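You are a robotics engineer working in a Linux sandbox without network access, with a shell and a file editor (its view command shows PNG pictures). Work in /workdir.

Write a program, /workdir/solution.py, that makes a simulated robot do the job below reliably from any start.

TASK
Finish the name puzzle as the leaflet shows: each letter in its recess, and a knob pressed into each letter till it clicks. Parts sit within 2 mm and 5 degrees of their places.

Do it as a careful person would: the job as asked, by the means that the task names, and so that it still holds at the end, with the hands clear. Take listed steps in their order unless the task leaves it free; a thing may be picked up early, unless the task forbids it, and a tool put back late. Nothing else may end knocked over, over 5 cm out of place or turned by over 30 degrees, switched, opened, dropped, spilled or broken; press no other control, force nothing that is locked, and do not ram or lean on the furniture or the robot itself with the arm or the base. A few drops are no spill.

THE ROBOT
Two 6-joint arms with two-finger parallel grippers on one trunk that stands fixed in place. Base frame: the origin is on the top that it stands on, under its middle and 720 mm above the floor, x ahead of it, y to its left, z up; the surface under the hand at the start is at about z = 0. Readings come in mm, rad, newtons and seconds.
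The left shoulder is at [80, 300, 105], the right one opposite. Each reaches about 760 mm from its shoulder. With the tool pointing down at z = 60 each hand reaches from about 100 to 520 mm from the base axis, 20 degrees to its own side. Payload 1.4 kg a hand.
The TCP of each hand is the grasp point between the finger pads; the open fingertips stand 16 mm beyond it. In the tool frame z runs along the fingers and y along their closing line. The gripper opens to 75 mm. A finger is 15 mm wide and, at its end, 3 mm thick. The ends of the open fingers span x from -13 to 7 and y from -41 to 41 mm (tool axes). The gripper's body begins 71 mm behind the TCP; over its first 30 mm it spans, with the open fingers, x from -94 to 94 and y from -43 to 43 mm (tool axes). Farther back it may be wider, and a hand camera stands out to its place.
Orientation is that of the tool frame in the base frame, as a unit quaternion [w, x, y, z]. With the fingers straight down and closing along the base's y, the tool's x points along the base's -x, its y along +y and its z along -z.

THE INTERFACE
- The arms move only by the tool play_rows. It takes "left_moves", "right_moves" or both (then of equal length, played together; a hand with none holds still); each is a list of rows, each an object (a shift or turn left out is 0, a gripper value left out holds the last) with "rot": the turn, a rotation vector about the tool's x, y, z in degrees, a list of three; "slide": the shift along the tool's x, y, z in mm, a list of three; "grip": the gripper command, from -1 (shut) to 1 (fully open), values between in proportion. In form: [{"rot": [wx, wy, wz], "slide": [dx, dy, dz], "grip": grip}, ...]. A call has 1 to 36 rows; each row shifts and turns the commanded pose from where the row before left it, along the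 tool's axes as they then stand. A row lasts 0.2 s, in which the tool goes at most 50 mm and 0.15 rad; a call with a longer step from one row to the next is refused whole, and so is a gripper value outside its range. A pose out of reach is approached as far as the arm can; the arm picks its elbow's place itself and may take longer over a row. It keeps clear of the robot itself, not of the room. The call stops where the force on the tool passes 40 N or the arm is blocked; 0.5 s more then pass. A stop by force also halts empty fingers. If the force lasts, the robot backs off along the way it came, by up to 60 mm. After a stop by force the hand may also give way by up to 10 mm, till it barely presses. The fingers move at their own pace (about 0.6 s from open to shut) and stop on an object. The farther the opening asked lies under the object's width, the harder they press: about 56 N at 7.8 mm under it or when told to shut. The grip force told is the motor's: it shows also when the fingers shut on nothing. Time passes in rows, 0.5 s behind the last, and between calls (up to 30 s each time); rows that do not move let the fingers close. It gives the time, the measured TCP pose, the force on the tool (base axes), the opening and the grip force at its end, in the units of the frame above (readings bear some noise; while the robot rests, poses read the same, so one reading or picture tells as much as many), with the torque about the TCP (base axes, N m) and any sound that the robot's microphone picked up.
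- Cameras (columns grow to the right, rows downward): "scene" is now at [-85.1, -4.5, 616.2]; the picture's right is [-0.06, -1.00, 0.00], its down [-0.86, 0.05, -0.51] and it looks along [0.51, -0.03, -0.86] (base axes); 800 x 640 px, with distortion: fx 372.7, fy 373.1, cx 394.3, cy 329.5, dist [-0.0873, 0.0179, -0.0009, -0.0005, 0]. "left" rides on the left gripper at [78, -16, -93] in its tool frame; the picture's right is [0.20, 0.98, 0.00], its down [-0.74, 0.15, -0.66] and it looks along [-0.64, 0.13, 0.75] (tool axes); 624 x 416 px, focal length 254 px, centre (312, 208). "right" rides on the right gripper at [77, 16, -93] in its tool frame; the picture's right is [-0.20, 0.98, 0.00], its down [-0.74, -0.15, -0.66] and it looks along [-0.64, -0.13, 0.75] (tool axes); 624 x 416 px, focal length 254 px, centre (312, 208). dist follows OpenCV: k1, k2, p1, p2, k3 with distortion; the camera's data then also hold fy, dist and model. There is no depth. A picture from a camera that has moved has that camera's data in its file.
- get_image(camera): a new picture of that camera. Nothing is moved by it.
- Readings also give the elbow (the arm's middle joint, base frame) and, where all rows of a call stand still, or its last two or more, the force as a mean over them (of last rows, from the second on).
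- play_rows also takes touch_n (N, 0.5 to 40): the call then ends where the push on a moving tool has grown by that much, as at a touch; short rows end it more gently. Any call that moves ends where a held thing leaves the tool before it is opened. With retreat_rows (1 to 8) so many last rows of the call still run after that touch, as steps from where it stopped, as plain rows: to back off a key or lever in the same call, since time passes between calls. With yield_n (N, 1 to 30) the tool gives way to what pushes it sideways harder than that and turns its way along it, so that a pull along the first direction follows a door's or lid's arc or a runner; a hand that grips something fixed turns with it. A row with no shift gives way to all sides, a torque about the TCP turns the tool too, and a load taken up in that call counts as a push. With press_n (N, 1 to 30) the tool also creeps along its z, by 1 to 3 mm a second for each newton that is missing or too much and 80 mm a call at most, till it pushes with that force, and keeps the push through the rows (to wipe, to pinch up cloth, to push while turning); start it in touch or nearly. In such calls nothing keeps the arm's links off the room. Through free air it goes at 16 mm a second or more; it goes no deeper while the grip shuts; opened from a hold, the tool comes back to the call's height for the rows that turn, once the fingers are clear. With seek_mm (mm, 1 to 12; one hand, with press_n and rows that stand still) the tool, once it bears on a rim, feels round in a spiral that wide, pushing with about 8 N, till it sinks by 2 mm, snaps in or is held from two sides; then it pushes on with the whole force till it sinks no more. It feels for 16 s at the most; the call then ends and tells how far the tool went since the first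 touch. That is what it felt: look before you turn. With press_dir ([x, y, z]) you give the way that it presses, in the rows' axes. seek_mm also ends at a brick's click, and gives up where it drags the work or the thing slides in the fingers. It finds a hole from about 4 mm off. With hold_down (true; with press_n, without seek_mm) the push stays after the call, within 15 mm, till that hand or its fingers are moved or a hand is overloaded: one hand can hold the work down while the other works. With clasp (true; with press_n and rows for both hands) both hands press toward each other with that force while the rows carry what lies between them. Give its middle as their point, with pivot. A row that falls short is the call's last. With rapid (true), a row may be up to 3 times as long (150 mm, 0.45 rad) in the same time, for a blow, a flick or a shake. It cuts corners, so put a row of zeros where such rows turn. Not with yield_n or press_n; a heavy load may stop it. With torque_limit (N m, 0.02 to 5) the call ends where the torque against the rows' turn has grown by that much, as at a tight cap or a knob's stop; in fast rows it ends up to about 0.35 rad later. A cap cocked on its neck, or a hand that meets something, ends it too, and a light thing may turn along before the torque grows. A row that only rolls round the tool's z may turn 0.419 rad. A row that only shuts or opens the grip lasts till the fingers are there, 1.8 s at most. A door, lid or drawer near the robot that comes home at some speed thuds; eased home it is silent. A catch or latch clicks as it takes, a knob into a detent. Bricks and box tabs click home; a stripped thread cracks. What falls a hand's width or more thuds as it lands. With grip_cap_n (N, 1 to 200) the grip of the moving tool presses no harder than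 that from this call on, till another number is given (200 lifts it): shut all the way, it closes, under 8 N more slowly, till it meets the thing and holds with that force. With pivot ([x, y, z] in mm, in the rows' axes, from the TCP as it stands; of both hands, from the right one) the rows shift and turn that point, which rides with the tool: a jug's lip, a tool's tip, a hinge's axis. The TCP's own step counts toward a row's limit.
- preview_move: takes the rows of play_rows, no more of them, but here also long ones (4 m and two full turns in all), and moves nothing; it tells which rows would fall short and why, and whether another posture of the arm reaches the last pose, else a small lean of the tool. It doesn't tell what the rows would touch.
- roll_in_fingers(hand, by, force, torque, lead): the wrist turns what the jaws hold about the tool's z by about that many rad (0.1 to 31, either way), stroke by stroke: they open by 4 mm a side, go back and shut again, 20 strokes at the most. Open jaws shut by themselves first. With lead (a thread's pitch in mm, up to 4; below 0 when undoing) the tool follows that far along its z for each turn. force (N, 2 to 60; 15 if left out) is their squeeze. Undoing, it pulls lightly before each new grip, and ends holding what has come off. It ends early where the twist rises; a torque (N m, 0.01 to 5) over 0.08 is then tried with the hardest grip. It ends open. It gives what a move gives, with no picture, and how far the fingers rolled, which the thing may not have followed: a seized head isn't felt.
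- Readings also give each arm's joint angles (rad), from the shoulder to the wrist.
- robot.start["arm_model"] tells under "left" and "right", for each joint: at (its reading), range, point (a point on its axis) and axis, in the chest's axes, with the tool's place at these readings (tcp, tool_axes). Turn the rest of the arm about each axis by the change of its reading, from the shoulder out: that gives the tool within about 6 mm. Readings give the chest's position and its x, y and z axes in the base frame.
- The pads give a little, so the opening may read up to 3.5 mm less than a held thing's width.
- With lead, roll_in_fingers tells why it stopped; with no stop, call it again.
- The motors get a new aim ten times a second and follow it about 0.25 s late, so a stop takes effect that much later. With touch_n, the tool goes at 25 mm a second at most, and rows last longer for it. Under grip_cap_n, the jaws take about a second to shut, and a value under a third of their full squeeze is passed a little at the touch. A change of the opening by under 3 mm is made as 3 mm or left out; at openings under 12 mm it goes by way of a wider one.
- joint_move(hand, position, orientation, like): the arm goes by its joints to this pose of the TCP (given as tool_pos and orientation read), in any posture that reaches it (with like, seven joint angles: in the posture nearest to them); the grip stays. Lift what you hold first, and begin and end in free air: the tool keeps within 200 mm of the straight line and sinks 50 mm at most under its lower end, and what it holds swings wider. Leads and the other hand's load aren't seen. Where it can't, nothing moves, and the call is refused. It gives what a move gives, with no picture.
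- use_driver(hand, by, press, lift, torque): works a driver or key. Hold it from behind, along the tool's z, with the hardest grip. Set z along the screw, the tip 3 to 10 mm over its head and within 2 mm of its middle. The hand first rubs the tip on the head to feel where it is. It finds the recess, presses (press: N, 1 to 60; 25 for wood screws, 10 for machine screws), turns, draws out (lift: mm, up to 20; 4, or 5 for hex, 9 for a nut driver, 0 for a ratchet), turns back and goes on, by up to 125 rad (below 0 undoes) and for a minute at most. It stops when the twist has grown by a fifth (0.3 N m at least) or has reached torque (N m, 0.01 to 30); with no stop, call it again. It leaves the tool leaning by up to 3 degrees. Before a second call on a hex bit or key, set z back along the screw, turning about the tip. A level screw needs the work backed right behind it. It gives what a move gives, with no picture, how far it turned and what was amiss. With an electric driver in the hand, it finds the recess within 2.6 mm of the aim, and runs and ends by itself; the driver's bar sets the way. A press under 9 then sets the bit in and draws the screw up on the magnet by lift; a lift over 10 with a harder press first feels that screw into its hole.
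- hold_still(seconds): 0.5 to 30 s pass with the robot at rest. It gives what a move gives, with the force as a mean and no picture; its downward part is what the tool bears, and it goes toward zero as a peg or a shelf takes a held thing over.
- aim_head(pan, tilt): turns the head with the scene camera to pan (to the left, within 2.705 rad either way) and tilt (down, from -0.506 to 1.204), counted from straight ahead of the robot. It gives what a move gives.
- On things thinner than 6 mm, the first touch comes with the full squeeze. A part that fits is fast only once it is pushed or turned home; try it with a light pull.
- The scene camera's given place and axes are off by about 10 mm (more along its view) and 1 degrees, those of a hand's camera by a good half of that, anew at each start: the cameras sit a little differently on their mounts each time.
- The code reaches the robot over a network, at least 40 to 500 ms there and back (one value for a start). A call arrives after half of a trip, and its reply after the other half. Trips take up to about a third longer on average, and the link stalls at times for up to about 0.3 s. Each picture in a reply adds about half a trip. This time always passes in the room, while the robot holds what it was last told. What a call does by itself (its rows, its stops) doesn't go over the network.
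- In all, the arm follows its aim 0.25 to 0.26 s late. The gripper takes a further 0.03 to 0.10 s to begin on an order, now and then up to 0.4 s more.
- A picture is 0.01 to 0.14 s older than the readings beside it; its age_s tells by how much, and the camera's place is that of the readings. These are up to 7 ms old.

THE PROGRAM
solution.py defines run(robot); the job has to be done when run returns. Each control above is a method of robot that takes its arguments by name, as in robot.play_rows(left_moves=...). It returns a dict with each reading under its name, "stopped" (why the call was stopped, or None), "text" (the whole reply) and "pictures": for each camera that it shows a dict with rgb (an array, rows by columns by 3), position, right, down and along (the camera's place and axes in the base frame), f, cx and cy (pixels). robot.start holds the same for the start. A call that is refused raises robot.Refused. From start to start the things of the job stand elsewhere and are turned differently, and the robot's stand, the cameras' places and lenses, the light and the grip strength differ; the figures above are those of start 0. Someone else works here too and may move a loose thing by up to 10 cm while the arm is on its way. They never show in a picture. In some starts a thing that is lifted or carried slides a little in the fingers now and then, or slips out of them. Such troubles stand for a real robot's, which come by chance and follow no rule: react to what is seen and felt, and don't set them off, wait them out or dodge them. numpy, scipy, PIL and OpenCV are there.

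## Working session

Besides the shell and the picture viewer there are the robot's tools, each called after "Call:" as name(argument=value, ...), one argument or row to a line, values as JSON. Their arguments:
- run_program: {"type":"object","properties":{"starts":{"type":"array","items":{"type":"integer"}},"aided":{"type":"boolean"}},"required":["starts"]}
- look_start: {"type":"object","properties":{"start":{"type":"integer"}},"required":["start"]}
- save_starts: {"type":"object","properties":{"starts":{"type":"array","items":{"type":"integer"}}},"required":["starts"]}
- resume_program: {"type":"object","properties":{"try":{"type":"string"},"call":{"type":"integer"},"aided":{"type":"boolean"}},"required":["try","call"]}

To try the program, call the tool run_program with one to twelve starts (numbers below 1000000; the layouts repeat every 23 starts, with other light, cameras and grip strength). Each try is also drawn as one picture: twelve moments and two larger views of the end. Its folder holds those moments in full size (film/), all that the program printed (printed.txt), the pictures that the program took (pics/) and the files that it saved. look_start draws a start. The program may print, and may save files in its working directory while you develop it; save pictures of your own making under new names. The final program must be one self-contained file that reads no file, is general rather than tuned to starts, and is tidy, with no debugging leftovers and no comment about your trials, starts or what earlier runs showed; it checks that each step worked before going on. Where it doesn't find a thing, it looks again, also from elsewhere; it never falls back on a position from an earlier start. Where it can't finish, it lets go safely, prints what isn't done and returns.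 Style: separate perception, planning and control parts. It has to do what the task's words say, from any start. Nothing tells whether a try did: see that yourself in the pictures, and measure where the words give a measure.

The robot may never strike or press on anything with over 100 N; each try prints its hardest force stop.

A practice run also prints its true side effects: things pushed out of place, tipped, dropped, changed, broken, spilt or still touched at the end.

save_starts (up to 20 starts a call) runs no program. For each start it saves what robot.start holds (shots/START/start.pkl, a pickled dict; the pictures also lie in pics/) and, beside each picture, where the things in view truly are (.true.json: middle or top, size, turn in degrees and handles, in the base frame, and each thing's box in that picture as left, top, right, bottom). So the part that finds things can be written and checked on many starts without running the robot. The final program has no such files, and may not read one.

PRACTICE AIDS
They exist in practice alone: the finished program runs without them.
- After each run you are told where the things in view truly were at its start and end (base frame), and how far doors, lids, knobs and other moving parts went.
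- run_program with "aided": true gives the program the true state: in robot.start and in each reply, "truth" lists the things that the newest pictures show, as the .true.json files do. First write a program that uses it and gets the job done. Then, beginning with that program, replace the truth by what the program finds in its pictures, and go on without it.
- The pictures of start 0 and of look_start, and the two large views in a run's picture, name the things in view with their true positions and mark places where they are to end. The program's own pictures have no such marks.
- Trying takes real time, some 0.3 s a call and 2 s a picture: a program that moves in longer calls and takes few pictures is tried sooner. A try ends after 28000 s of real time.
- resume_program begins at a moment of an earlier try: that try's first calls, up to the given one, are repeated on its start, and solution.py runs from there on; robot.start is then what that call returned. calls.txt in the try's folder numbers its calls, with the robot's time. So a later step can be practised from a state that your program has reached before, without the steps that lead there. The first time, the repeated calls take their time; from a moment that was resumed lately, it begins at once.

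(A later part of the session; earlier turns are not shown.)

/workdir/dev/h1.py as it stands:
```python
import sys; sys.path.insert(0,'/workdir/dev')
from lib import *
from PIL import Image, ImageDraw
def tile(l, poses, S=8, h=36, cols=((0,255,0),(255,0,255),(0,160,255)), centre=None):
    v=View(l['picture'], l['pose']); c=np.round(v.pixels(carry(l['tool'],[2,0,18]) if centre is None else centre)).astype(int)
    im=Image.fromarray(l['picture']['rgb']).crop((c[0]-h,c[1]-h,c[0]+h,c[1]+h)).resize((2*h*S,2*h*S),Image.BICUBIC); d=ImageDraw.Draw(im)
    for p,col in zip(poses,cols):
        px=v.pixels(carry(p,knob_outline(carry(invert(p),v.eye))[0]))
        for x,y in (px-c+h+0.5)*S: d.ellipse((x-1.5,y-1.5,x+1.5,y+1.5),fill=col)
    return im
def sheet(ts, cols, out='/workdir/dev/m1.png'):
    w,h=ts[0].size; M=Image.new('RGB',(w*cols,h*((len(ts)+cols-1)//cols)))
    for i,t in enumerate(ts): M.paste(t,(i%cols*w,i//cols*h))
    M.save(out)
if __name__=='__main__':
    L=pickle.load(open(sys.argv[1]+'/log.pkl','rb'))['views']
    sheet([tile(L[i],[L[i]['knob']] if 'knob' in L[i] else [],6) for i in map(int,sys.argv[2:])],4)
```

```bash
cd /workdir && cat dev/src/70_control.py
```

```text
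# ======================================================================================
# Control
# ======================================================================================

FIRM_GRIP, LIGHT_GRIP = 50.0, 4.0
HARDEST_PUSH = 34.0


class Setback(Exception):
    """A step did not go as planned; what is known has to be checked before another try."""


TROUBLES = (Setback, ValueError, cv2.error)  # a fit or a plan may also break down on a poor view


def require(condition, trouble):
    if not condition:
        raise Setback(trouble)


class Arm:
    """One arm with its hand camera.  Its poses are the true ones, by the calibration."""
    # How far each joint comes to rest behind its command, and its stiffness in N mm per rad.
    FRICTION_LAG = np.array([4.0, 11.0, 10.0, 9.0, 8.0, 7.0]) * 1e-3
    STIFFNESS = np.array([80.0, 80.0, 80.0, 15.0, 12.0, 12.0]) * 1e3

    def __init__(self, robot, hand):
        self.robot, self.hand, self.chain = robot, hand, Chain(hand)
        self.snaps = 0
        self.note(robot.start)
        self.direction = np.zeros(6)
        self.lose_command()
        picture = robot.start["pictures"][hand]
        self.stated_mount = invert(tool_pose(hand, self.readings)) @ stated_pose(picture)
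        self.camera_on_tool = self.stated_mount
        self.lens = Lens(picture)
        self.lens.hide_hand(self.stated_mount, FULL_OPENING, 20)
        self.part = self.held = None  # what the fingers hold, and its pose in the tool's frame

    # ---- state

    def note(self, reply):
        angles, side = reply[self.hand + "_joint angles"], SIDE[self.hand]
        self.readings = np.array([-side * angles[0], angles[1], angles[3], angles[4], side * (angles[5] - np.pi / 2), side * angles[6]])
        pose = tool_pose(self.hand, self.readings)
        pose[:3, 3] = reply[self.hand + "_tool_pos"]
        self.refine_readings(pose)
        self.opening = reply[self.hand + "_gripper_width"]
        self.force = np.linalg.norm(reply[self.hand + "_contact_force"])
        self.snaps += any(sound in str(reply.get("heard")) for sound in ("snap", "click"))
        self.reply = reply  #DEV
        if reply.get("heard"): trace("HEARD", reply["heard"])  #DEV

    def refine_readings(self, pose):
        """Poses are read more finely than joint angles."""
        joints = solve_joints(self.hand, pose)
        if np.all(np.abs(joints - self.readings) < 0.1):
            self.readings = joints

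    @property
    def trend(self):
        return np.tanh((self.command - self.readings) / 0.004)

    @property
    def joints(self):
        return self.readings + self.chain.error(self.readings, self.trend)

    @property
    def tool(self):
        return self.chain.tool(self.joints)

    @property
    def load(self):
        """Balls that cover what the fingers hold, in the tool's frame."""
        return NO_LOAD if self.part is None else np.c_[carry(self.held, self.part.balls[:, :3]), self.part.balls[:, 3]]

    def picture(self):
        picture = self.robot.get_image(camera=self.hand)["pictures"][self.hand]
        self.refine_readings(stated_pose(picture) @ invert(self.stated_mount))
        return picture

    def look(self, margin=3):
        """A new view, in which the hand is marked as hidden with a margin in pixels."""
        picture = self.picture()
        view = View(picture, self.tool @ self.camera_on_tool)
        view.hide_hand(self.camera_on_tool, self.opening, margin)
        trace_view(self, picture, view)  #DEV
        return view

    # ---- commands

    def play(self, rows, **options):
        """Play rows, all of which have to come through."""
        try:
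            reply = self.robot.play_rows(**{self.hand + "_moves": rows}, **options)
        except self.robot.Refused as refusal:
            raise Setback(f"a move was refused: {refusal}") from None
        self.note(reply)
        fell_short = any("out of reach" in key for key in reply)
        if reply["stopped"] or fell_short:
            self.chain.berth = (self.chain.berth + 6 * fell_short) % 24
            trace("STOPPED", reply["text"][:900])  #DEV
            self.lose_command()
            raise Setback(f"the {self.hand} arm was stopped: {reply['stopped'] or 'out of reach'}")

    def send(self, commands):
        """Give the joints commands, one a row."""
        poses = tool_pose(self.hand, np.vstack([self.command, commands]))
        rows = [{"slide": step[:3].tolist(), "rot": (step[3:] / DEG).tolist()} for step in untwist(invert(poses[:-1]) @ poses[1:])]
        for first in range(0, len(rows), 36):
            self.play(rows[first:first + 36])
            self.command = commands[min(first + 36, len(rows)) - 1]
        trace_play(self, len(rows))  #DEV

    def lose_command(self):
        self.command, self.command_known = self.readings, False
        self.droop = np.zeros(6)

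    def regain_command(self):
        """After a stop the commanded pose is only roughly known; set it anew where the hand is."""
        if not self.command_known:
            pose = tool_pose(self.hand, self.readings)
            x, y, z, w = Rotation.from_matrix(pose[:3, :3]).as_quat().tolist()
            self.command = self.readings
            try:
                self.note(self.robot.joint_move(hand=self.hand, position=place(pose).tolist(), orientation=[w, x, y, z]))
                self.command_known = True
            except self.robot.Refused:  # the rough command has to do till the hand is in free air
                trace("REFUSED joint_move")  #DEV
                pass

    def grip(self, opening, force=200.0):
        """Open to a width, or shut with a force."""
        if opening < 1 or abs(opening - self.opening) > 1.5:
            self.play([{"grip": float(np.clip(2 * opening / FULL_OPENING - 1, -1, 1))}, {}, {}], grip_cap_n=force)

    def let_go(self, gap):
        """Open the fingers by a gap on each side."""
        self.part = self.held = None
        self.grip(self.opening + 2 + 2 * gap)

    # ---- quick moves, good to some mm

    def move(self, path):
        """Take the true joints along a path, one posture a row.

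        The commands lead each joint by its friction and by the droop that the last move showed.
        """
        self.regain_command()
        commands, reached = [], self.joints
        for joints in path:
            moving = np.abs(joints - reached) > 0.0005
            self.direction = np.where(moving, np.sign(joints - reached), self.direction)
            reached = np.where(moving, joints, reached)
            lead = self.droop + self.FRICTION_LAG * self.direction
            commands.append(reached - self.chain.error(reached - self.chain.offset, np.tanh(lead / 0.004)) + lead)
        self.send(commands + commands[-1:])
        self.droop = np.clip(self.command - self.readings - self.FRICTION_LAG * self.direction, -0.03, 0.03)

    def travel(self, waypoints):
        """Go through true joint angles, easing into and out of each."""
        path = []
        for start, end in zip(waypoints, waypoints[1:]):
            poses = tool_pose(self.hand, np.linspace(start, end, 21))
            steps = untwist(invert(poses[:-1]) @ poses[1:])
            count = int(20 * max(length(steps[:, :3]).max() / 26, length(steps[:, 3:]).max() / 0.085)) + 2
            shares = np.linspace(0, 1, count + 1)[1:]
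            path += [start + (end - start) * (share - 0.4 * np.sin(2 * np.pi * share) / (2 * np.pi)) for share in shares]
        self.droop = np.zeros(6)
        self.move(path)

    def slide(self, goal, step=10.0):
        """Take the tool straight to a pose, so many mm a row."""
        way = untwist(invert(self.tool) @ goal)
        count = int(max(length(way[:3]) / step, length(way[3:]) / 0.06)) + 1
        path = self.chain.joints_for(between(self.tool, goal, np.linspace(0, 1, count + 1)[1:]))
        require(joint_room(path).min() > -0.06, f"a pose is beyond the {self.hand} arm's reach")
        self.move(np.clip(path, JOINT_LOW + 0.01, JOINT_HIGH - 0.01))

    def rise(self, height):
        self.slide(raised(self.tool, height))

    # ---- fine moves, led by the readings

    def miss(self, goal, point):
        """How far a point of the tool is from where a goal pose has it, in the base's axes."""
        return carry(goal, point) - carry(self.tool, point)

    def steer(self, aim, point, onward):
        """One step of a slow loop that draws the tool to an aim, and moves it on to the next one."""
        frame = shift(point)
        miss = untwist(invert(self.tool @ frame) @ aim @ frame)
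        step = frame @ twist(np.r_[np.clip(0.7 * miss[:3], -2.5, 2.5), np.clip(0.5 * miss[3:], -0.01, 0.01)]) @ invert(frame)
        command = solve_joints(self.hand, tool_pose(self.hand, self.command) @ step @ invert(aim) @ onward)
        require(joint_room(command) > -0.02, f"a pose is beyond the {self.hand} arm's reach")
        self.send(joint_line(self.command, command, 0.05)[1:])

    def guide(self, path, point):
        """Take the tool closely along a path of poses."""
        for aim, onward in zip(path, path[1:]):
            self.steer(aim, point, onward)
            trace("      guide", self.miss(onward, point), D(invert(self.tool) @ onward)[3:])  #DEV

    def lower(self, goal, point, tolerance, step, clear=0.0):
        """Come down on a pose till something is in the way, and tell the height that is left.

        Near the height at which the way is no longer clear, the tool goes slowly, and only while in line.
        The push that tells of a touch is taken off again.
        """
        lead, unloaded = -5.0, self.command  # at first the joints may have to turn back through their friction
        for _ in range(int(-self.miss(goal, point)[2] / step) + 26):
            miss = self.miss(goal, point)
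            height, off = -miss[2], length(miss[:2]) / (tolerance + max(-miss[2] - clear - 4, 0) / 5)
            trace("      lower", lead, miss, untwist(invert(self.tool) @ goal)[3:] / DEG)  #DEV
            if height < 0.8 and (off < 1 or clear > 0):
                break
            if lead > 9:
                self.send(joint_line(self.command, unloaded, 0.02)[1:])
                break
            drop = np.clip(max(abs(height - clear), lead) / 2, 0.8, step) * np.clip(2 - off, 0, 1) * (height > 0.8)
            self.steer(raised(goal, height), point, raised(goal, height - drop))
            sunk = height + self.miss(goal, point)[2]
            lead, unloaded = (0.0, self.command) if sunk > max(0.6 * drop, 0.5) else (lead + drop - sunk, unloaded)
        return -self.miss(goal, point)[2]

    def press(self, point, travel):
        """Press down at a point of the tool ever harder, till a snap is heard or the point has gone some way.

        Each joint is led by what its share of the force bends it.  The force is taken off again.
        """
        command, start, snaps = self.command, self.tool, self.snaps
        for _ in range(20):
            gone = length(self.miss(start, point))
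            if self.snaps > snaps or gone > travel or self.force > HARDEST_PUSH:
                break
            force = np.clip((HARDEST_PUSH - self.force) / 4, 1.5, 4.0)
            lead = -force * self.chain.jacobian(self.joints, point)[:, 2] / self.STIFFNESS
            self.send(joint_line(self.command, self.command + lead, 0.01)[1:])
            trace("      press", self.miss(start, point), self.force)  #DEV
        self.send(joint_line(self.command, command, 0.02)[1:])
        return gone


class Body:
    """Both arms and the head, moving about a work place."""

    def __init__(self, robot):
        self.robot = robot
        self.arms = [Arm(robot, hand) for hand in HANDS]
        self.workplace = None

    def obstacles(self, *without):
        """All that is on the table, but for some parts and what the hands hold."""
        return Obstacles(self.workplace, [*without, *(arm.part for arm in self.arms)])

    def nearest_arms(self, point):
        """The arms, the one that works best at a point first."""
        return sorted(self.arms, key=lambda arm: abs(length(arm_foot(arm.hand) - point) - 260))

    def travel(self, arm, joints, margin):
        require(joint_room(joints) > 0, f"a pose is beyond the {arm.hand} arm's reach")
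        obstacles = self.obstacles()
        waypoints = plan_path(arm.joints, joints, lambda path: obstacles.room_of_all(arm.chain, path, arm.opening, arm.load), margin)
        require(waypoints, f"the {arm.hand} arm has no free path")
        arm.travel(waypoints)

    def park(self, arm):
        if joint_distance(arm.joints, parking_joints(arm.hand)) > 0.15:
            self.travel(arm, parking_joints(arm.hand), 20)

    def go(self, arm, joints, margin=14.0):
        """Take an arm somewhere, with the other one out of its way."""
        for other in self.arms:
            if other is not arm:
                self.park(other)
        self.travel(arm, joints, margin)

    def hover(self, arm, tool, height):
        self.go(arm, arm.chain.joints_for(raised(tool, height)))

    def overview(self, pan):
        """The scene camera's view of the table in a direction."""
        self.robot.aim_head(pan=float(pan), tilt=1.02)
        picture = self.robot.get_image(camera="scene")["pictures"]["scene"]
        view = View(picture, stated_pose(picture))
        trace_view(None, picture, view)  #DEV
        return view
```

```bash
cd /workdir && sed -n 1,300p dev/src/80_job.py
```

```text
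# ======================================================================================
# The job: looking about
# ======================================================================================


class Scout:
    """Moves the cameras about, and keeps what is known of the work place up to date."""

    def __init__(self, body):
        self.body = body
        self.knobs_on_base = False  # whether a knob may have come to lie on the base
        self.eyes = []  # where the cameras have looked from

    @property
    def workplace(self):
        return self.body.workplace

    def get_bearings(self):
        """Find the base, calibrate both arms on it, and look for the parts."""
        for arm in self.body.arms:
            arm.travel([arm.joints, parking_joints(arm.hand)])
        overview, rough = self.find_base()
        self.body.workplace = Workplace(rough)
        calibration = Calibration([arm.chain for arm in self.body.arms], rough)
        for arm in self.body.nearest_arms(place(rough)):
            self.calibrate(arm, calibration)
        overview.move_to(scene_correction(overview, self.workplace.base, rough) @ overview.pose)
        self.note_letters(overview, place(rough), 540)
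        for arm in self.body.arms:
            view = self.try_look(arm, side_view(arm, self.body.obstacles()))
            self.workplace.clutter += find_clutter(view, self.workplace) if view else []
        trace("clutter", [(outline.min(0), outline.max(0)) for outline in self.workplace.clutter])  #DEV
        self.search(place(self.body.arms[-1].tool), 60)

    def find_base(self):
        """A wide view with the base near its middle, and the base's rough pose."""
        aims = [0.1, -0.3, 0.5, 0.3, -0.1]
        for _ in range(len(aims)):
            pan = aims.pop(0)
            overview = self.body.overview(pan)
            base = find_base_roughly(overview)
            if base is not None:
                aims.insert(0, np.arctan2(base[1, 3], base[0, 3] + 100))
                if abs(aims[0] - pan) < 0.2:
                    return overview, base
        raise Setback("the puzzle's base is not to be seen")

    def calibrate(self, arm, calibration):
        """Look at the base from several postures, to learn the camera's mount and the joints' errors."""
        shots, sightings = [], []
        for _ in range(3):
            for joints in calibration_views(arm, self.body.obstacles(), 7):
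                try:
                    self.body.go(arm, joints, margin=28)
                    shots.append((arm.picture(), arm.readings, arm.trend, arm.tool))
                except Setback as setback:
                    print(f"A view is left out: {setback}.")
            mount = find_mount([shot[0] for shot in shots], arm.stated_mount, arm.opening) if shots else None
            sightings = [] if mount is None else [self.sight_base(arm, mount, *shot) for shot in shots]
            sightings = [sighting for sighting in sightings if sighting]
            if len(sightings) >= 5:
                break
        require(len(sightings) >= 2, f"the {arm.hand} arm could not be calibrated")
        arm.camera_on_tool = mount
        arm.lens.hide_hand(mount, FULL_OPENING, 6)
        for sighting in sightings:
            calibration.add(arm.chain, *sighting)
        calibration.solve()
        self.workplace.base = calibration.base
        trace("calibrated", arm.hand, len(sightings), place(self.workplace.base), heading(self.workplace.base) / DEG, np.std(calibration.residuals(calibration.scaled)[75:]))  #DEV

    def sight_base(self, arm, mount, picture, readings, trend, tool):
        """What a picture of the base tells the calibration; or None."""
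        view = View(picture, tool @ mount)
        view.hide_hand(mount, arm.opening)
        fit = find_base(view, self.workplace.base)
        trace("   base", fit.support, fit.count, D(invert(self.workplace.base) @ fit.pose))  #DEV
        if fit.support < 0.7 or fit.count < 50:
            return None
        tool_on_base = invert(fit.pose) @ tool
        return readings, trend, tool_on_base, trust_moved(fit.information, tool_on_base)

    def note_letters(self, view, near, radius):
        for letter in self.workplace.letters.values():
            fit = None if letter.seated else find_letter(view, letter.name, self.workplace, near, radius)
            if fit and (fit.support * fit.count > letter.clarity or fit.support > 0.8 and length(place(fit.pose) - letter.middle) > 25):
                letter.pose, letter.clarity = fit.pose, fit.support * fit.count
                trace("   letter", letter.name, place(fit.pose), heading(fit.pose) / DEG, fit.pose[2, :2] / DEG, fit.support, fit.count)  #DEV

    def note_knobs(self, view, near, radius):
        for knob in find_knobs(view, self.workplace, near, radius, self.knobs_on_base):
            known = [other for other in self.workplace.knobs if length(other.middle - knob.middle) < 18]
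            if all(knob.clarity > other.clarity for other in known):
                self.workplace.knobs = [other for other in self.workplace.knobs if other not in known] + [knob]
            trace("   knob", knob.clarity, knob.middle, knob.pose[:3, 2], len(known)); LOG[-1].setdefault("knobs", []).append(knob.pose)  #DEV

    def look(self, arm):
        view = arm.look()
        view.hide_knobs(self.workplace)
        self.eyes.append(view.eye)
        return view

    def look_from(self, arm, joints):
        arm.grip(FULL_OPENING)
        self.body.go(arm, joints, margin=20)
        return self.look(arm)

    def try_look(self, arm, joints):
        try:
            return self.look_from(arm, joints)
        except Setback as setback:
            print(f"A view is left out: {setback}.")
            return None

    def search(self, near, margin):
        """Look over the board and a margin round it, from a place on, till all the parts are known."""
        if self.workplace.is_all_known():
            return
        views = survey_views(self.body.arms, survey_cells(self.workplace, margin), self.body.obstacles())
        arm = None
        while views and not self.workplace.is_all_known():
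            nearest = np.argmin([length(middle - near) + 250 * (other is not arm) for other, _, middle in views])
            arm, joints, near = views.pop(nearest)
            if view := self.try_look(arm, joints):
                self.note_letters(view, at_height(view.eye, 0), 270)
                self.note_knobs(view, at_height(view.eye, 0), 270)
        trace("searched", len(views), [letter.name for letter in self.workplace.letters.values() if letter.pose is not None], [(round(float(k.clarity), 2), k.middle.round()) for k in self.workplace.knobs])  #DEV

    def look_at(self, part):
        viewpoint = close_view(self.body.nearest_arms(part.middle), part, self.body.obstacles(), self.eyes[-2:])
        if viewpoint is None:
            self.workplace.forget(part)
            raise Setback(f"no camera gets near the {part.name}")
        return self.look_from(*viewpoint)

    def inspect_letter(self, letter):
        """Find out from near by where a letter is now, and whether that is its recess."""
        if letter.pose is None:
            self.search(place(self.workplace.base), 140)
            require(letter.pose is not None, f"the {letter.name} is not to be found")
        before = replace(letter)
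        at_recess = length(before.middle - place(seat_pose(self.workplace.base, letter.name))) < 15
        for attempt in range(2):
            view = self.look_at(before if letter.pose is None else letter)
            if at_recess and self.confirm_seat(view, letter):
                return
            self.workplace.forget(letter)
            self.note_letters(view, before.middle, 150)
            self.note_knobs(view, before.middle, 90)
            if letter.pose is not None and (attempt or not at_recess and length(letter.middle - before.middle) < 40):
                return
        self.search(before.middle, 60)
        raise Setback(f"the {letter.name} is no longer where it was")

    def confirm_seat(self, view, letter):
        letter.seated = seat_misfit(view, letter.name, self.workplace) < 3.0
        if letter.seated:
            letter.pose = seat_pose(self.workplace.base, letter.name)
        return letter.seated

    def inspect_knob(self, knob):
        """The knob as it is now seen from near by."""
        for _ in range(2):
            view = self.look_at(knob)
            self.workplace.forget(knob)
            self.note_knobs(view, knob.middle, 150)
            found = [other for other in self.workplace.knobs if length(other.middle - knob.middle) < 30]
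            if found:
                return min(found, key=lambda other: length(other.middle - knob.middle))
            if self.workplace.is_all_known():
                break
        self.search(knob.middle, 60)
        raise Setback("a knob is no longer where it was")

    def review(self):
        """Look over the seated letters once more; those that aren't seen in place count as loose again."""
        doubtful = [letter for letter in self.workplace.letters.values() if letter.seated]
        while doubtful:
            view = self.look_at(doubtful[0])
            self.confirm_seat(view, doubtful[0])
            doubtful = [letter for letter in doubtful[1:] if seat_misfit(view, letter.name, self.workplace) > 2]


# ======================================================================================
# The job: handling the parts
# ======================================================================================


class Job:
    """Works through the leaflet's steps; each is checked, and begun anew after a setback."""
    TRIES = 10
    AIMS = ((0, 0), (0, 0), (0, 0), (1.3, 0), (-1.3, 0), (0, 1.1), (0, -1.1), (2.5, 0), (-2.5, 0))  # along and across the line of sight

    def __init__(self, robot):
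        self.body = Body(robot)
        self.scout = Scout(self.body)
        self.tries = Counter()
        self.setbacks = 0

    @property
    def workplace(self):
        return self.body.workplace

    def run(self):
        try:
            self.scout.get_bearings()
            checkpoint(self)  #DEV
            self.work()
            self.scout.review()
            self.work()
        except TROUBLES as trouble:
            print(f"The work can't go on: {trouble}.")
            trace("TROUBLE", traceback.format_exc())  #DEV
        finally:
            self.stand_back()

    def work(self):
        while steps := self.open_steps():
            self.try_step(*steps[0])
            checkpoint(self)  #DEV

    def open_steps(self):
        """The steps that can still be tried, in the leaflet's order."""
        letters = self.workplace.letters.values()
        steps = [(self.do_letter, letter) for letter in letters if not letter.seated]
        steps += [(self.press_knob if letter.has_knob else self.do_knob, letter)
                  for letter in letters if letter.seated and not letter.clicked]
        return [step for step in steps if self.tries[step[0].__name__, step[1].name] < self.TRIES]

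    def try_step(self, step, letter):
        self.tries[step.__name__, letter.name] += 1
        trace("=====", step.__name__, letter.name, max(arm.reply["time_s"] for arm in self.body.arms))  #DEV
        try:
            step(letter)
            self.setbacks = 0
            for arm in self.body.arms:
                arm.chain.berth = 0.0
        except TROUBLES as trouble:
            print(f"Setback at the {letter.name}: {trouble}.")
            trace("SETBACK", trouble if isinstance(trouble, Setback) else traceback.format_exc())  #DEV
            self.setbacks += 1
            self.free_hands()

    def free_hands(self):
        """After a setback: lay down what a hand still holds, and get the fingers clear."""
        for arm in self.body.arms:
            try:
                if arm.part is not None:
                    arm.grip(0, FIRM_GRIP)
                if arm.part is not None and arm.opening > 6:
                    arm.rise(np.clip(75 - arm.tool[2, 3], 0, LOW_HOVER))
                    self.lay_down(arm, plan_laying(arm, self.body.obstacles()))
            except Setback as setback:
                print(f"Setback while laying a part down: {setback}.")
            try:
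                if arm.part is not None:
                    self.note_fall(arm)
                    arm.let_go(5)
                if arm.tool[2, 3] < 65:
                    arm.rise(LOW_HOVER)
            except Setback as setback:
                print(f"Setback while freeing the {arm.hand} hand: {setback}.")

    def note_fall(self, arm):
        """A part that has left the fingers is taken to lie under them, till it is seen again."""
        part = arm.part
        part.pose, part.clarity = arm.tool @ arm.held, min(part.clarity, 0.6)
        part.pose = raised(part.pose, self.workplace.floor(part.middle) + HEAD_RADIUS - part.middle[2])
        self.scout.knobs_on_base |= part.name == "knob" and self.workplace.floor(part.middle, 25) > BOARD_TOP

    def stand_back(self):
        """Take the hands clear, and tell what is not done."""
        if self.workplace is None:
            print("Not done: the whole puzzle.")
            return
        self.free_hands()
        for arm in self.body.arms:
            try:
                self.body.park(arm)
            except Setback as setback:
                print(f"The {arm.hand} arm stays where it is: {setback}.")
        letters = self.workplace.letters.values()
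        undone = [f"the {letter.name} is not in its recess" for letter in letters if not letter.seated]
        undone += [f"no knob has clicked into the {letter.name}" for letter in letters if not letter.clicked]
        print(f"Not done: {'; '.join(undone)}." if undone else "The puzzle is finished.")

    # ---- what is done with letters and knobs alike

    def choose(self, moves):
        """The best move; after setbacks, chance has a say, so that other ways get tried."""
        return min(moves, key=lambda move: move.cost + RANDOM.uniform(0, 1.5 * self.setbacks))

    def shut_on(self, arm, part, width):
        """Shut the fingers on a part that lies between them."""
        arm.grip(0, FIRM_GRIP)
        trace("   grip", arm.opening, width)  #DEV
        if not -5 < arm.opening - width < 4:
            arm.let_go(6)
            raise Setback(f"the fingers did not get hold of the {part.name}")
        arm.part, arm.held = part, invert(arm.tool) @ part.pose
```

```bash
cd /workdir && sed -n 301,560p dev/src/80_job.py; cat dev/src/95_dev.py; cat dev/ed.py dev/u1.py dev/u8.py
```

```text
    def check_hold(self, arm):
        """See how a part sits in the fingers now; the view is given back for further use."""
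        require(arm.opening > 6, f"the {arm.part.name} has slipped out")
        if isinstance(arm.part, Knob):
            view = arm.look(margin=1)
            held = find_held_knob(view, arm.tool, arm.held)
        else:
            view = arm.look()
            held = find_held_letter(view, arm.part.name, arm.tool, arm.held)
        require(held is not None, f"the {arm.part.name} is not seen well in the fingers")
        arm.held, arm.part.pose = held, arm.tool @ held
        if arm.part.name == "knob": trace("   held knob", place(held), swing_of(held) / DEG, held[1, 2] / DEG, arm.opening); LOG[-1]["knobs"] = [arm.part.pose]  #DEV
        else: LOG[-1]["letter"] = (arm.part.name, arm.part.pose)  #DEV
        view.hide_part(arm.part)
        view.hide_knobs(self.workplace)
        return view

    def aim(self, arm, goal, find_mouth, rim):
        """The tool pose that has the held part's foot in the mouth of a hole, as a new view shows both.

        A view tells badly how far off the foot is.  The tool's pose at a touch on the hole's rim tells that.
        """
        view = self.check_hold(arm)
        mouth, foot = find_mouth(view), carry(arm.held, arm.part.foot)
        if isinstance(arm.part, Letter):
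            goal = mouth @ invert(arm.held)
            require(self.body.obstacles().room_of_arm(arm.chain, arm.chain.joints_for(goal), arm.opening) > 3,
                    f"the {arm.part.name} has slid too far in the fingers")
        else:
            require((goal @ arm.held)[2, 2] < -np.cos(9 * DEG), "the knob has swung in the fingers")
        seen = carry(arm.tool, foot)
        if rim is not None:
            seen = view.on_plane(view.pixels(seen), mouth[2, 3] + seen[2] - carry(rim, foot)[2])
        trace("   aim", seen - place(mouth), "depth", seen[2] - carry(arm.tool, foot)[2])  #DEV
        return shift(place(mouth) - carry(goal @ invert(arm.tool), seen)) @ goal

    def work_in(self, arm, goal, find_mouth, depth, lookout, offset=None):
        """Lower the held part from over a hole to some depth in it, with a last look from a small height.

        With an offset, the part first feels for the rim there.  Where it stays on the rim, it is lifted and aimed anew.
        """
        goal, rim, left = self.aim(arm, goal, find_mouth, None), None, 0.0
        for along, across in self.AIMS:
            foot = carry(arm.held, arm.part.foot)
            arm.slide(raised(goal, left + lookout + 4))
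            if rim is None and offset is not None:
                left = arm.lower(raised(goal @ shift(offset), -depth), foot, 1.2, 2.5, depth) - depth
            else:
                arm.lower(raised(goal, left + lookout), foot, 1.0, 2.0)
                goal = self.aim(arm, goal, find_mouth, rim)
                left = arm.lower(shift(carry(turn(Z, heading(goal)), [along, across, -depth])) @ goal, foot, 0.5, 2.0, depth) - depth
                if left < -2.7:
                    trace("   in", left, along, across)  #DEV
                    return
            trace("   left", left)  #DEV
            require(left < 6, f"something lies in the way of the {arm.part.name}")
            if rim is None or left > 0:
                rim = arm.tool
            else:
                left = 0.0
        raise Setback(f"the {arm.part.name} does not go in")

    def lay_down(self, arm, tool):
        """Lay a held part on the board, and let it go there."""
        require(tool is not None, f"there is no free spot for the {arm.part.name}")
        self.body.hover(arm, tool, HOVER)
        arm.slide(raised(tool, 12))
        left = arm.lower(raised(tool, -4), place(arm.held), 2.5, 3.0, 4)
        trace("   laid", left - 4, place(tool))  #DEV
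        require(left < 10, f"something lies where the {arm.part.name} was to go")
        arm.part.pose = arm.tool @ arm.held
        arm.let_go(4)
        arm.rise(HOVER)

    def push_aside(self, part, pick_cost):
        """Push a part with the shut fingers to where it can be taken."""
        plan = plan_push(part, self.body.arms, self.body.obstacles(part), pick_cost)
        require(plan, f"the {part.name} can neither be taken nor pushed")
        arm, start, end = plan
        trace("   push", arm.hand, carry(start, FINGER_END * Z), carry(end, FINGER_END * Z), start[:3, 2])  #DEV
        arm.grip(0, FIRM_GRIP)
        self.body.hover(arm, start, LOW_HOVER)
        require(arm.lower(start, FINGER_END * Z, 2.0, 3.0) < 4, "something is in the way of the fingers")
        way = place(end) - place(start)
        arm.guide([*between(start, end, np.linspace(0, 1, int(length(way) / 4) + 2)), end], FINGER_END * Z)
        part.pose = shift(way - 7 * unit(way)) @ part.pose
        arm.slide(shift(-3 * unit(way)) @ arm.tool)
        arm.rise(LOW_HOVER)

    # ---- letters

    def do_letter(self, letter):
        self.scout.inspect_letter(letter)
        if letter.seated:
            return
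        moves = plan_letter(letter, self.body.arms, self.body.obstacles(letter))
        if not moves:
            self.push_aside(letter, letter_pick_cost)
            return
        move = self.choose(moves)
        trace("   move", move.arm.hand, move.final, move.cost, move.grasp.width, move.grasp.gap, np.arcsin(move.grasp.tool[2, 0]) / DEG)  #DEV
        self.take_letter(move.arm, letter, move.grasp)
        if move.final:
            self.seat_letter(move.arm, letter, move.goal)
        else:
            self.lay_down(move.arm, move.goal @ invert(move.arm.held))

    def take_letter(self, arm, letter, grasp):
        arm.grip(grasp.width + 2 * grasp.gap)
        self.body.hover(arm, letter.pose @ grasp.tool, HOVER)
        fit = fit_letter(arm.look(), letter.name, letter.pose, (8, 5, 3, 2, 2), trust((4, 4, 1.5), (0.02, 0.02, 0.05)))
        trace("   hover", D(invert(letter.pose) @ fit.pose), fit.support, fit.count); LOG[-1]["letter"] = (letter.name, fit.pose)  #DEV
        require(fit.support > 0.5 and fit.count >= 25, f"the {letter.name} is not seen under the hand")
        letter.pose = fit.pose
        goal = letter.pose @ grasp.tool
        arm.slide(raised(goal, 13))
        require(arm.lower(goal, FINGER_END * Z, 1.2, 3.0) < 3.5, "something is in the way of the fingers")
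        offset = place(invert(arm.tool) @ goal) * [1, 0, 1]
        self.shut_on(arm, letter, grasp.width)
        arm.held = shift(offset) @ invert(grasp.tool)
        arm.rise(HOVER)
        self.check_hold(arm)

    def seat_letter(self, arm, letter, seat):
        flip = invert(seat_pose(self.workplace.base, letter.name)) @ seat

        def find_mouth(view):
            return raised(find_seat(view, letter.name, self.workplace, True) @ flip, RECESS_DEPTH)
        self.body.hover(arm, seat @ invert(arm.held), HOVER + 10)
        self.work_in(arm, None, find_mouth, RECESS_DEPTH, 3.0, offset=[1.5, 2.5, 0])
        letter.pose = seat
        arm.let_go(3)
        arm.rise(HOVER)
        require(self.scout.confirm_seat(self.scout.look(arm), letter), f"the {letter.name} is not seen lying in its recess")

    # ---- knobs

    def do_knob(self, letter):
        if not self.workplace.knobs:
            self.scout.knobs_on_base |= self.setbacks > 1
            self.scout.search(letter.middle, 140)
            require(self.workplace.knobs, "no further knob is to be found")
        knob = self.scout.inspect_knob(min(self.workplace.knobs, key=lambda knob: self.trouble_with(knob, letter)))
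        moves = plan_knob(knob, letter.mouth, self.body.arms, self.body.obstacles(knob), 8)
        if not moves or (self.setbacks % 3 == 2 and min(move.cost for move in moves) > 6):
            self.push_aside(knob, knob_pick_cost)
            return
        move = self.choose(moves)
        trace("   move", move.arm.hand, move.final, move.cost, move.grasp.gap, swing_of(invert(move.grasp.tool)) / DEG, (knob.pose @ move.grasp.tool)[2, :2] / DEG, place(invert(move.grasp.tool)))  #DEV
        self.take_knob(move.arm, knob, move.grasp)
        if move.final:
            self.swing_knob(move.arm)
            self.insert_knob(move.arm, letter)
        else:
            self.lay_down(move.arm, plan_laying(move.arm, self.body.obstacles()))

    def trouble_with(self, knob, letter):
        """How awkward a knob is for a letter; those behind the base go first, while no knobs stand in the way."""
        moves = plan_knob(knob, letter.mouth, self.body.arms, self.body.obstacles(knob), 1)
        u, v, _ = carry(invert(self.workplace.base), knob.middle)
        return (min([move.cost for move in moves], default=16) + 60 * max(0.55 - knob.clarity, 0)
                - 12 * (abs(u) < 200 and v > 0) + RANDOM.uniform(0, 2 * self.setbacks))

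    def take_knob(self, arm, knob, grasp):
        opening = grasp.width + 2 * grasp.gap
        arm.grip(opening)
        self.body.hover(arm, knob.pose @ grasp.tool, LOW_HOVER + 2.5)
        view = arm.look(margin=1)
        seen = find_knob_again(view, knob.pose)
        trace("   hover", seen is not None and D(invert(knob.pose) @ seen)); LOG[-1]["knobs"] = [knob.pose if seen is None else seen]  #DEV
        require(seen is not None, "the knob is not seen under the hand")
        knob.pose = seen
        tips = carry(knob.pose @ grasp.tool, fingertips(opening))
        beyond = 5.0 * ((tips[:, 2] - self.workplace.floor(tips, 1.5)).min() < 1.5)
        sight = view.eye - place(knob.pose)
        for again in (True, False):
            left = arm.lower(raised(knob.pose @ grasp.tool, -beyond), FINGER_END * Z, 1.2, 3.0, beyond + 8) - beyond
            trace("   touch", left, beyond)  #DEV
            require(left < 5, "something is in the way of the fingers")
            correction = sight / sight[2] * left * bool(beyond)  # a touch of the floor tells how far off the knob is
            knob.pose = shift(correction) @ knob.pose
            if length(correction[:2]) < 1.5 or not again:
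                break
            arm.rise(6)
        self.shut_on(arm, knob, grasp.width)
        arm.held = shift(place(arm.held) * [1, 0, 1]) @ turn(Y, swing_of(arm.held))
        trace("   expected", place(arm.held), swing_of(arm.held) / DEG)  #DEV
        arm.rise(LOW_HOVER + 2.5)
        self.check_hold(arm)

    def swing_knob(self, arm):
        """Swing the held knob into line with the fingers."""
        for _ in range(5):
            if is_in_line(arm.held):
                break
            _, face, lean = plan_pivot(arm, arm.held, self.body.obstacles())
            require(face is not None, "there is no place to swing the knob")
            trace("   pivot", place(invert(self.workplace.base) @ face), lean / DEG)  #DEV
            back = -face[:3, 0]
            self.body.hover(arm, shift(5 * back) @ pivot_path(face, arm.held, lean, np.zeros(1))[0], 14)
            face = shift(sighting_error(self.check_hold(arm), self.workplace, place(face))) @ face
            path = pivot_path(face, arm.held, lean, np.linspace(0, 1, int(abs(swing_of(arm.held) - GOOD_SWING) / (6 * DEG)) + 3))
            run_up = shift([5 * back + Z, 2 * back]) @ path[0]
            arm.grip(0, LIGHT_GRIP)
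            arm.lower(run_up[0], carry(arm.held, KNOB_TIP * Z), 1.5, 4.0)
            arm.guide([*run_up, *path, path[-1], path[-1]], place(arm.held))
            arm.grip(0, FIRM_GRIP)
            arm.held = shift(place(arm.held)) @ turn(Y, GOOD_SWING)
            arm.slide(shift(5 * back) @ arm.tool)
            arm.rise(HOVER)
            self.check_hold(arm)
            require(arm.held[2, 3] < FINGER_END - 2.3, "the knob is sliding out of the fingers")
        require(is_in_line(arm.held), "the knob does not swing into line")

    def insert_knob(self, arm, letter):
        def find_mouth(view):
            fit = fit_letter(view, letter.name, letter.pose, (6, 4, 3, 2, 2), trust((2, 2, 0.7), (0.005, 0.005, 0.03)))
            trace("   letter", D(invert(letter.pose) @ fit.pose), fit.support, fit.count); LOG[-1]["letter"] = (letter.name, fit.pose)  #DEV
            letter.seated = fit.support > 0.5 and fit.count >= 20
            require(letter.seated, f"the {letter.name} is not seen under the knob")
            return replace(letter, pose=fit.pose).mouth
        cost, goal = plan_insertion(arm, arm.held, letter.mouth, self.body.obstacles())
        require(np.isfinite(cost), "the knob can't be brought to its hole as it is held")
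        self.body.hover(arm, goal, HOVER)
        snaps = arm.snaps
        self.work_in(arm, goal, find_mouth, PEG_LENGTH - 3, 12.0)
        if arm.snaps == snaps:
            gone = arm.press(carry(arm.held, Knob.foot), 9)
            require(gone < 9 or arm.snaps > snaps, "the knob gives way in the fingers")
        self.workplace.forget(arm.part)
        letter.has_knob, letter.clicked = True, arm.snaps > snaps
        arm.let_go(6)
        arm.rise(HOVER)

    def press_knob(self, letter):
        """Press home, with the shut fingers, a knob that was left in its hole without a click."""
        plans = [(*plan_insertion(arm, AT_FINGERTIPS, letter.mouth, self.body.obstacles(letter)), arm) for arm in self.body.arms]
        cost, goal, arm = min(plans, key=lambda plan: plan[0] + RANDOM.uniform(0, 2 * self.setbacks))
        require(np.isfinite(cost), "the knob can't be reached")
        arm.grip(0, FIRM_GRIP)
        self.body.hover(arm, goal, LOW_HOVER)
        snaps = arm.snaps
        letter.has_knob = arm.lower(raised(goal, -6), FINGER_END * Z, 1.0, 2.5, 8) > 2
        self.scout.knobs_on_base |= not letter.has_knob
        require(letter.has_knob, "no knob stands in the hole")
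        arm.press(FINGER_END * Z, 7)
        letter.clicked = arm.snaps > snaps
        arm.rise(HOVER)
        require(letter.clicked, "the knob does not click")


def run(robot):
    job = Job(Counted(robot))  #DEV
    try: return job.run()  #DEV
    finally: trace_save(base=job.workplace and job.workplace.base)  #DEV
    Job(robot).run()
import pickle, time, zlib, traceback  #DEV
np.set_printoptions(precision=2, suppress=True, linewidth=200)  #DEV
LOG = []  #DEV
PLAYS = []  #DEV
NOTES = []  #DEV
def trace(*a): NOTES.append(f"[{len(LOG)}] " + " ".join(f"{x:.2f}" if isinstance(x, float) else str(x) for x in a)); open("trace.txt", "a").write(NOTES[-1] + "\n")  #DEV
def trace_view(arm, picture, view): LOG.append(dict(hand=arm and arm.hand, picture=picture, pose=view.pose, opening=arm and arm.opening, mount=arm and arm.camera_on_tool, tool=arm and arm.tool, time=arm and arm.reply["time_s"]))  #DEV
def trace_save(**k): pickle.dump(dict(views=LOG, plays=PLAYS, **k), open("log.pkl", "wb"))  #DEV
def trace_play(a, n): PLAYS.append(dict(hand=a.hand, n=n, cmd=a.command, q=a.readings, tool=a.tool, f=a.reply[a.hand + "_contact_force"], t=a.reply[a.hand + "_wrist_torque"], time=a.reply["time_s"], note=len(NOTES)))  #DEV
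def D(p): return untwist(p) * [1, 1, 1, 57.3, 57.3, 57.3]  #DEV
class Counted:  #DEV
    def __init__(s, robot, n=0): s.r, s.n, s.start, s.Refused = robot, n, robot.start, robot.Refused  #DEV
    def __getattr__(s, k):  #DEV
        def call(**a):  #DEV
            s.n += 1  #DEV
            return getattr(s.r, k)(**a)  #DEV
        return call  #DEV
def _module():  #DEV
    import sys, types  #DEV
    for n in (__name__, "<run_path>"): m = sys.modules.setdefault(n, types.ModuleType(n)); m.__dict__.update(globals())  #DEV
def checkpoint(job):  #DEV
    _module(); r = job.body.robot; p = pickle.Pickler(open(f"ck{r.n}.pkl", "wb")); p.persistent_id = lambda o: "robot" if o is r else None; p.dump(job); trace("checkpoint", r.n)  #DEV
def restore(robot, path):  #DEV
    _module(); r = Counted(robot, int(path.split("ck")[-1][:-4])); u = pickle.Unpickler(open(path, "rb")); u.persistent_load = lambda _: r; return u.load()  #DEV
def sub(p, pairs):
    p='/workdir/dev/src/'+p; s=open(p).read()
    for a,b in pairs:
        if isinstance(a,tuple):
            i=s.index(a[0]); j=s.index(a[1],i) if a[1] else len(s); s=s[:i]+b+s[j:]
        else:
            assert s.count(a)==1,(p,a,s.count(a)); s=s.replace(a,b)
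    open(p,'w').write(s)
from ov import *
import glob, time
class FakeRobot:
    start=None; Refused=Exception
def rest(path):
    j=restore(FakeRobot(),path)
    for a in j.body.arms: a.chain.berth=0.0
    return j
if __name__=='__main__':
  ims=[]
  for r in sorted(glob.glob('/workdir/runs/024*')):
    cks=sorted(glob.glob(r+'/ck*.pkl'),key=lambda p:int(p.split('ck')[-1][:-4]))
    j=rest(cks[0]); W=j.workplace; W.clutter=[]; W.knobs=[]
    yb=W.base[1,3]
    out=[]
    for arm in j.body.arms:
        t=time.time()
        ob=j.body.obstacles()
        q=side_view(arm,ob)
        cam=arm.chain.tool(q)@arm.camera_on_tool
        cells = carry(W.base, [(-SIDE[arm.hand] * u, v, -12) for u in range(440, 720, 30) for v in range(-260, 0, 30)])
        cov=coverage(arm.lens,cam[None],cells,520)[0]
        sh=np.array([(140+a,yb+590+b,20) for a in (-100,0,100) for b in (-120,0,120)],float)
        cs=coverage(arm.lens,cam[None],sh,700)[0]
        out.append(f"{arm.hand} cam {place(cam).round()} tcp {place(arm.chain.tool(q)).round()} cov {cov.mean():.2f} shirt {cs.mean():.2f} t {time.time()-t:.1f}")
    print(r[-11:],round(yb),round(heading(W.base)/DEG),out)
from u1 import *
for r in sorted(glob.glob('/workdir/runs/026*')):
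    cks=sorted(glob.glob(r+'/ck*.pkl'),key=lambda p:int(p.split('ck')[-1][:-4]))
    j=rest(cks[0])
    print(r[-7:],*[f"{a.hand} off {a.chain.offset*1e3} foot {place(a.chain.foot@shift(arm_foot(a.hand)))-arm_foot(a.hand)}" for a in j.body.arms])
```

```bash
cd /workdir/dev && python u8.py; for r in /workdir/runs/026_*; do echo $r; grep calibrated $r/trace.txt; done; ls /workdir/runs/026_start48; cat /workdir/dev/ov.py
```

```text
start47 left off [ 16.03   3.86  20.28  23.46 -18.42  -8.92] foot [ 6.92 -0.42 -2.4 ] right off [ 17.11   5.38  -5.4  -17.31 -20.85 -49.6 ] foot [-2.34 -2.2  -2.45]
start48 left off [ -32.24    3.22   -5.15 -141.37  -14.42   85.88] foot [-8.54  7.31 -2.31] right off [-21.65   7.91  -4.1   -3.93  10.48  13.03] foot [ 7.47 -5.23 -2.4 ]
start50 left off [ -5.65   3.65  11.82  36.72  28.75 -19.12] foot [ 2.2  -1.23 -2.62] right off [  2.42   9.67  12.12  24.17   6.52 -20.9 ] foot [ 2.64  1.41 -1.94]
start51 left off [-3.39  7.12 15.43 63.17  9.77  9.98] foot [-0.15  0.27 -2.45] right off [-10.18  -0.89  13.32  87.16  25.62   0.25] foot [ 3.45  0.9  -2.36]
start52 left off [  3.78  -1.99   6.26  16.45 -14.78  43.3 ] foot [ 1.75  3.13 -2.14] right off [-7.03 11.54  5.79 25.79 32.11 23.48] foot [ 3.64 -0.32 -2.32]
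start53 left off [ -2.28  11.94   3.16   2.78   4.03 -37.53] foot [ 2.66 -3.26 -2.19] right off [-6.86  3.94 10.38 10.43 11.79 66.18] foot [ 4.76  2.89 -2.4 ]
start54 left off [ -8.16   5.06   1.68  29.12   9.41 -11.27] foot [ 3.29 -0.89 -2.18] right off [-2.42  8.25 10.05 25.91 11.92 51.06] foot [ 4.52  1.14 -2.43]
start56 left off [ -8.84   8.41   0.08 -37.9   12.78 -28.79] foot [-0.3   0.41 -2.03] right off [ -3.91   5.75   4.65 -15.24  -3.46 -66.78] foot [ 3.54  0.25 -1.9 ]
/workdir/runs/026_start47
[2] calibrated right 7 [302.1  -52.13  18.  ] -90.37 0.38
[2] calibrated left 7 [294.6  -48.44  18.  ] -89.41 0.37
/workdir/runs/026_start48
[2] calibrated left 6 [321.96 141.26  18.  ] -89.92 0.72
[2] calibrated right 7 [312.76 140.87  18.  ] -91.27 0.61
/workdir/runs/026_start50
[2] calibrated right 6 [288.01 -49.49  18.  ] -89.98 0.47
[2] calibrated left 7 [287.14 -47.84  18.  ] -89.78 0.48
/workdir/runs/026_start51
[1] calibrated left 7 [275.94  52.79  18.  ] -90.04 0.40
[1] calibrated right 5 [274.17  51.57  18.  ] -90.19 0.38
/workdir/runs/026_start52
[2] calibrated left 7 [292.56 152.25  18.  ] -89.56 0.59
[2] calibrated right 7 [290.52 151.5   18.  ] -89.87 0.53
/workdir/runs/026_start53
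[2] calibrated right 7 [295.22 -54.68  18.  ] -90.29 0.24
[2] calibrated left 7 [293.94 -51.36  18.  ] -90.11 0.30
/workdir/runs/026_start54
[1] calibrated left 7 [294.03  52.94  18.  ] -89.21 0.58
[1] calibrated right 7 [289.38  49.87  18.  ] -89.87 0.55
/workdir/runs/026_start56
[1] calibrated left 7 [302.87  53.24  18.  ] -90.00 0.43
[1] calibrated right 7 [300.46  51.93  18.  ] -90.31 0.40
calls.txt
ck1042.pkl
ck1186.pkl
ck1193.pkl
ck1197.pkl
ck1220.pkl
ck1224.pkl
ck1287.pkl
ck1291.pkl
ck1338.pkl
ck137.pkl
ck1388.pkl
ck1434.pkl
ck1437.pkl
ck1596.pkl
ck1683.pkl
ck171.pkl
ck241.pkl
ck308.pkl
ck342.pkl
ck345.pkl
ck426.pkl
ck461.pkl
ck465.pkl
ck532.pkl
ck534.pkl
ck607.pkl
ck655.pkl
ck659.pkl
ck661.pkl
ck67.pkl
ck690.pkl
ck694.pkl
ck698.pkl
ck726.pkl
ck776.pkl
ck779.pkl
ck830.pkl
film
film.png
log.pkl
pics
printed.txt
solution.py
trace.txt
import sys; sys.path.insert(0,'/workdir/dev')
from lib import *
import lib
lib.trace=lambda *a:None
from PIL import Image, ImageDraw
from h1 import sheet
def load(r):
    import glob
    return pickle.load(open(glob.glob(f'/workdir/runs/{r}*/log.pkl')[0],'rb'))
def mkview(l,m=3):
    v=View(l['picture'],l['pose'])
    if l['hand']: v.hide_hand(l['mount'],l['opening'],m)
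    return v
LAST={}
_fp=lib.fit_pose
def fp(view,pose,measure,reaches,prior,expected=None):
    f=_fp(view,pose,measure,reaches,prior,expected); LAST['e']=measure(f.pose,2); LAST['pose']=f.pose; return f
lib.fit_pose=fp
def draw(v,centre,h=70,S=3.4,text='',img=None,edges=True):
    c=np.round(v.pixels(centre)).astype(int)
    im=Image.fromarray(np.uint8(v.rgb if img is None else np.dstack([img*255]*3))).crop((c[0]-h,c[1]-h,c[0]+h,c[1]+h)).resize((int(2*h*S),)*2,Image.BICUBIC); d=ImageDraw.Draw(im)
    if edges:
        e=LAST['e']; px=v.pixels(carry(LAST['pose'],e.points))
        for (x,y),f,o in zip((px-c+h+0.5)*S,e.found,e.offsets): d.ellipse((x-1.5,y-1.5,x+1.5,y+1.5),fill=(0,255,255) if not f else (0,255,0) if abs(o)<0.9 else (255,0,255))
    d.text((3,3),text,fill=(255,255,255),stroke_width=1,stroke_fill=(0,0,0))
    return im
```

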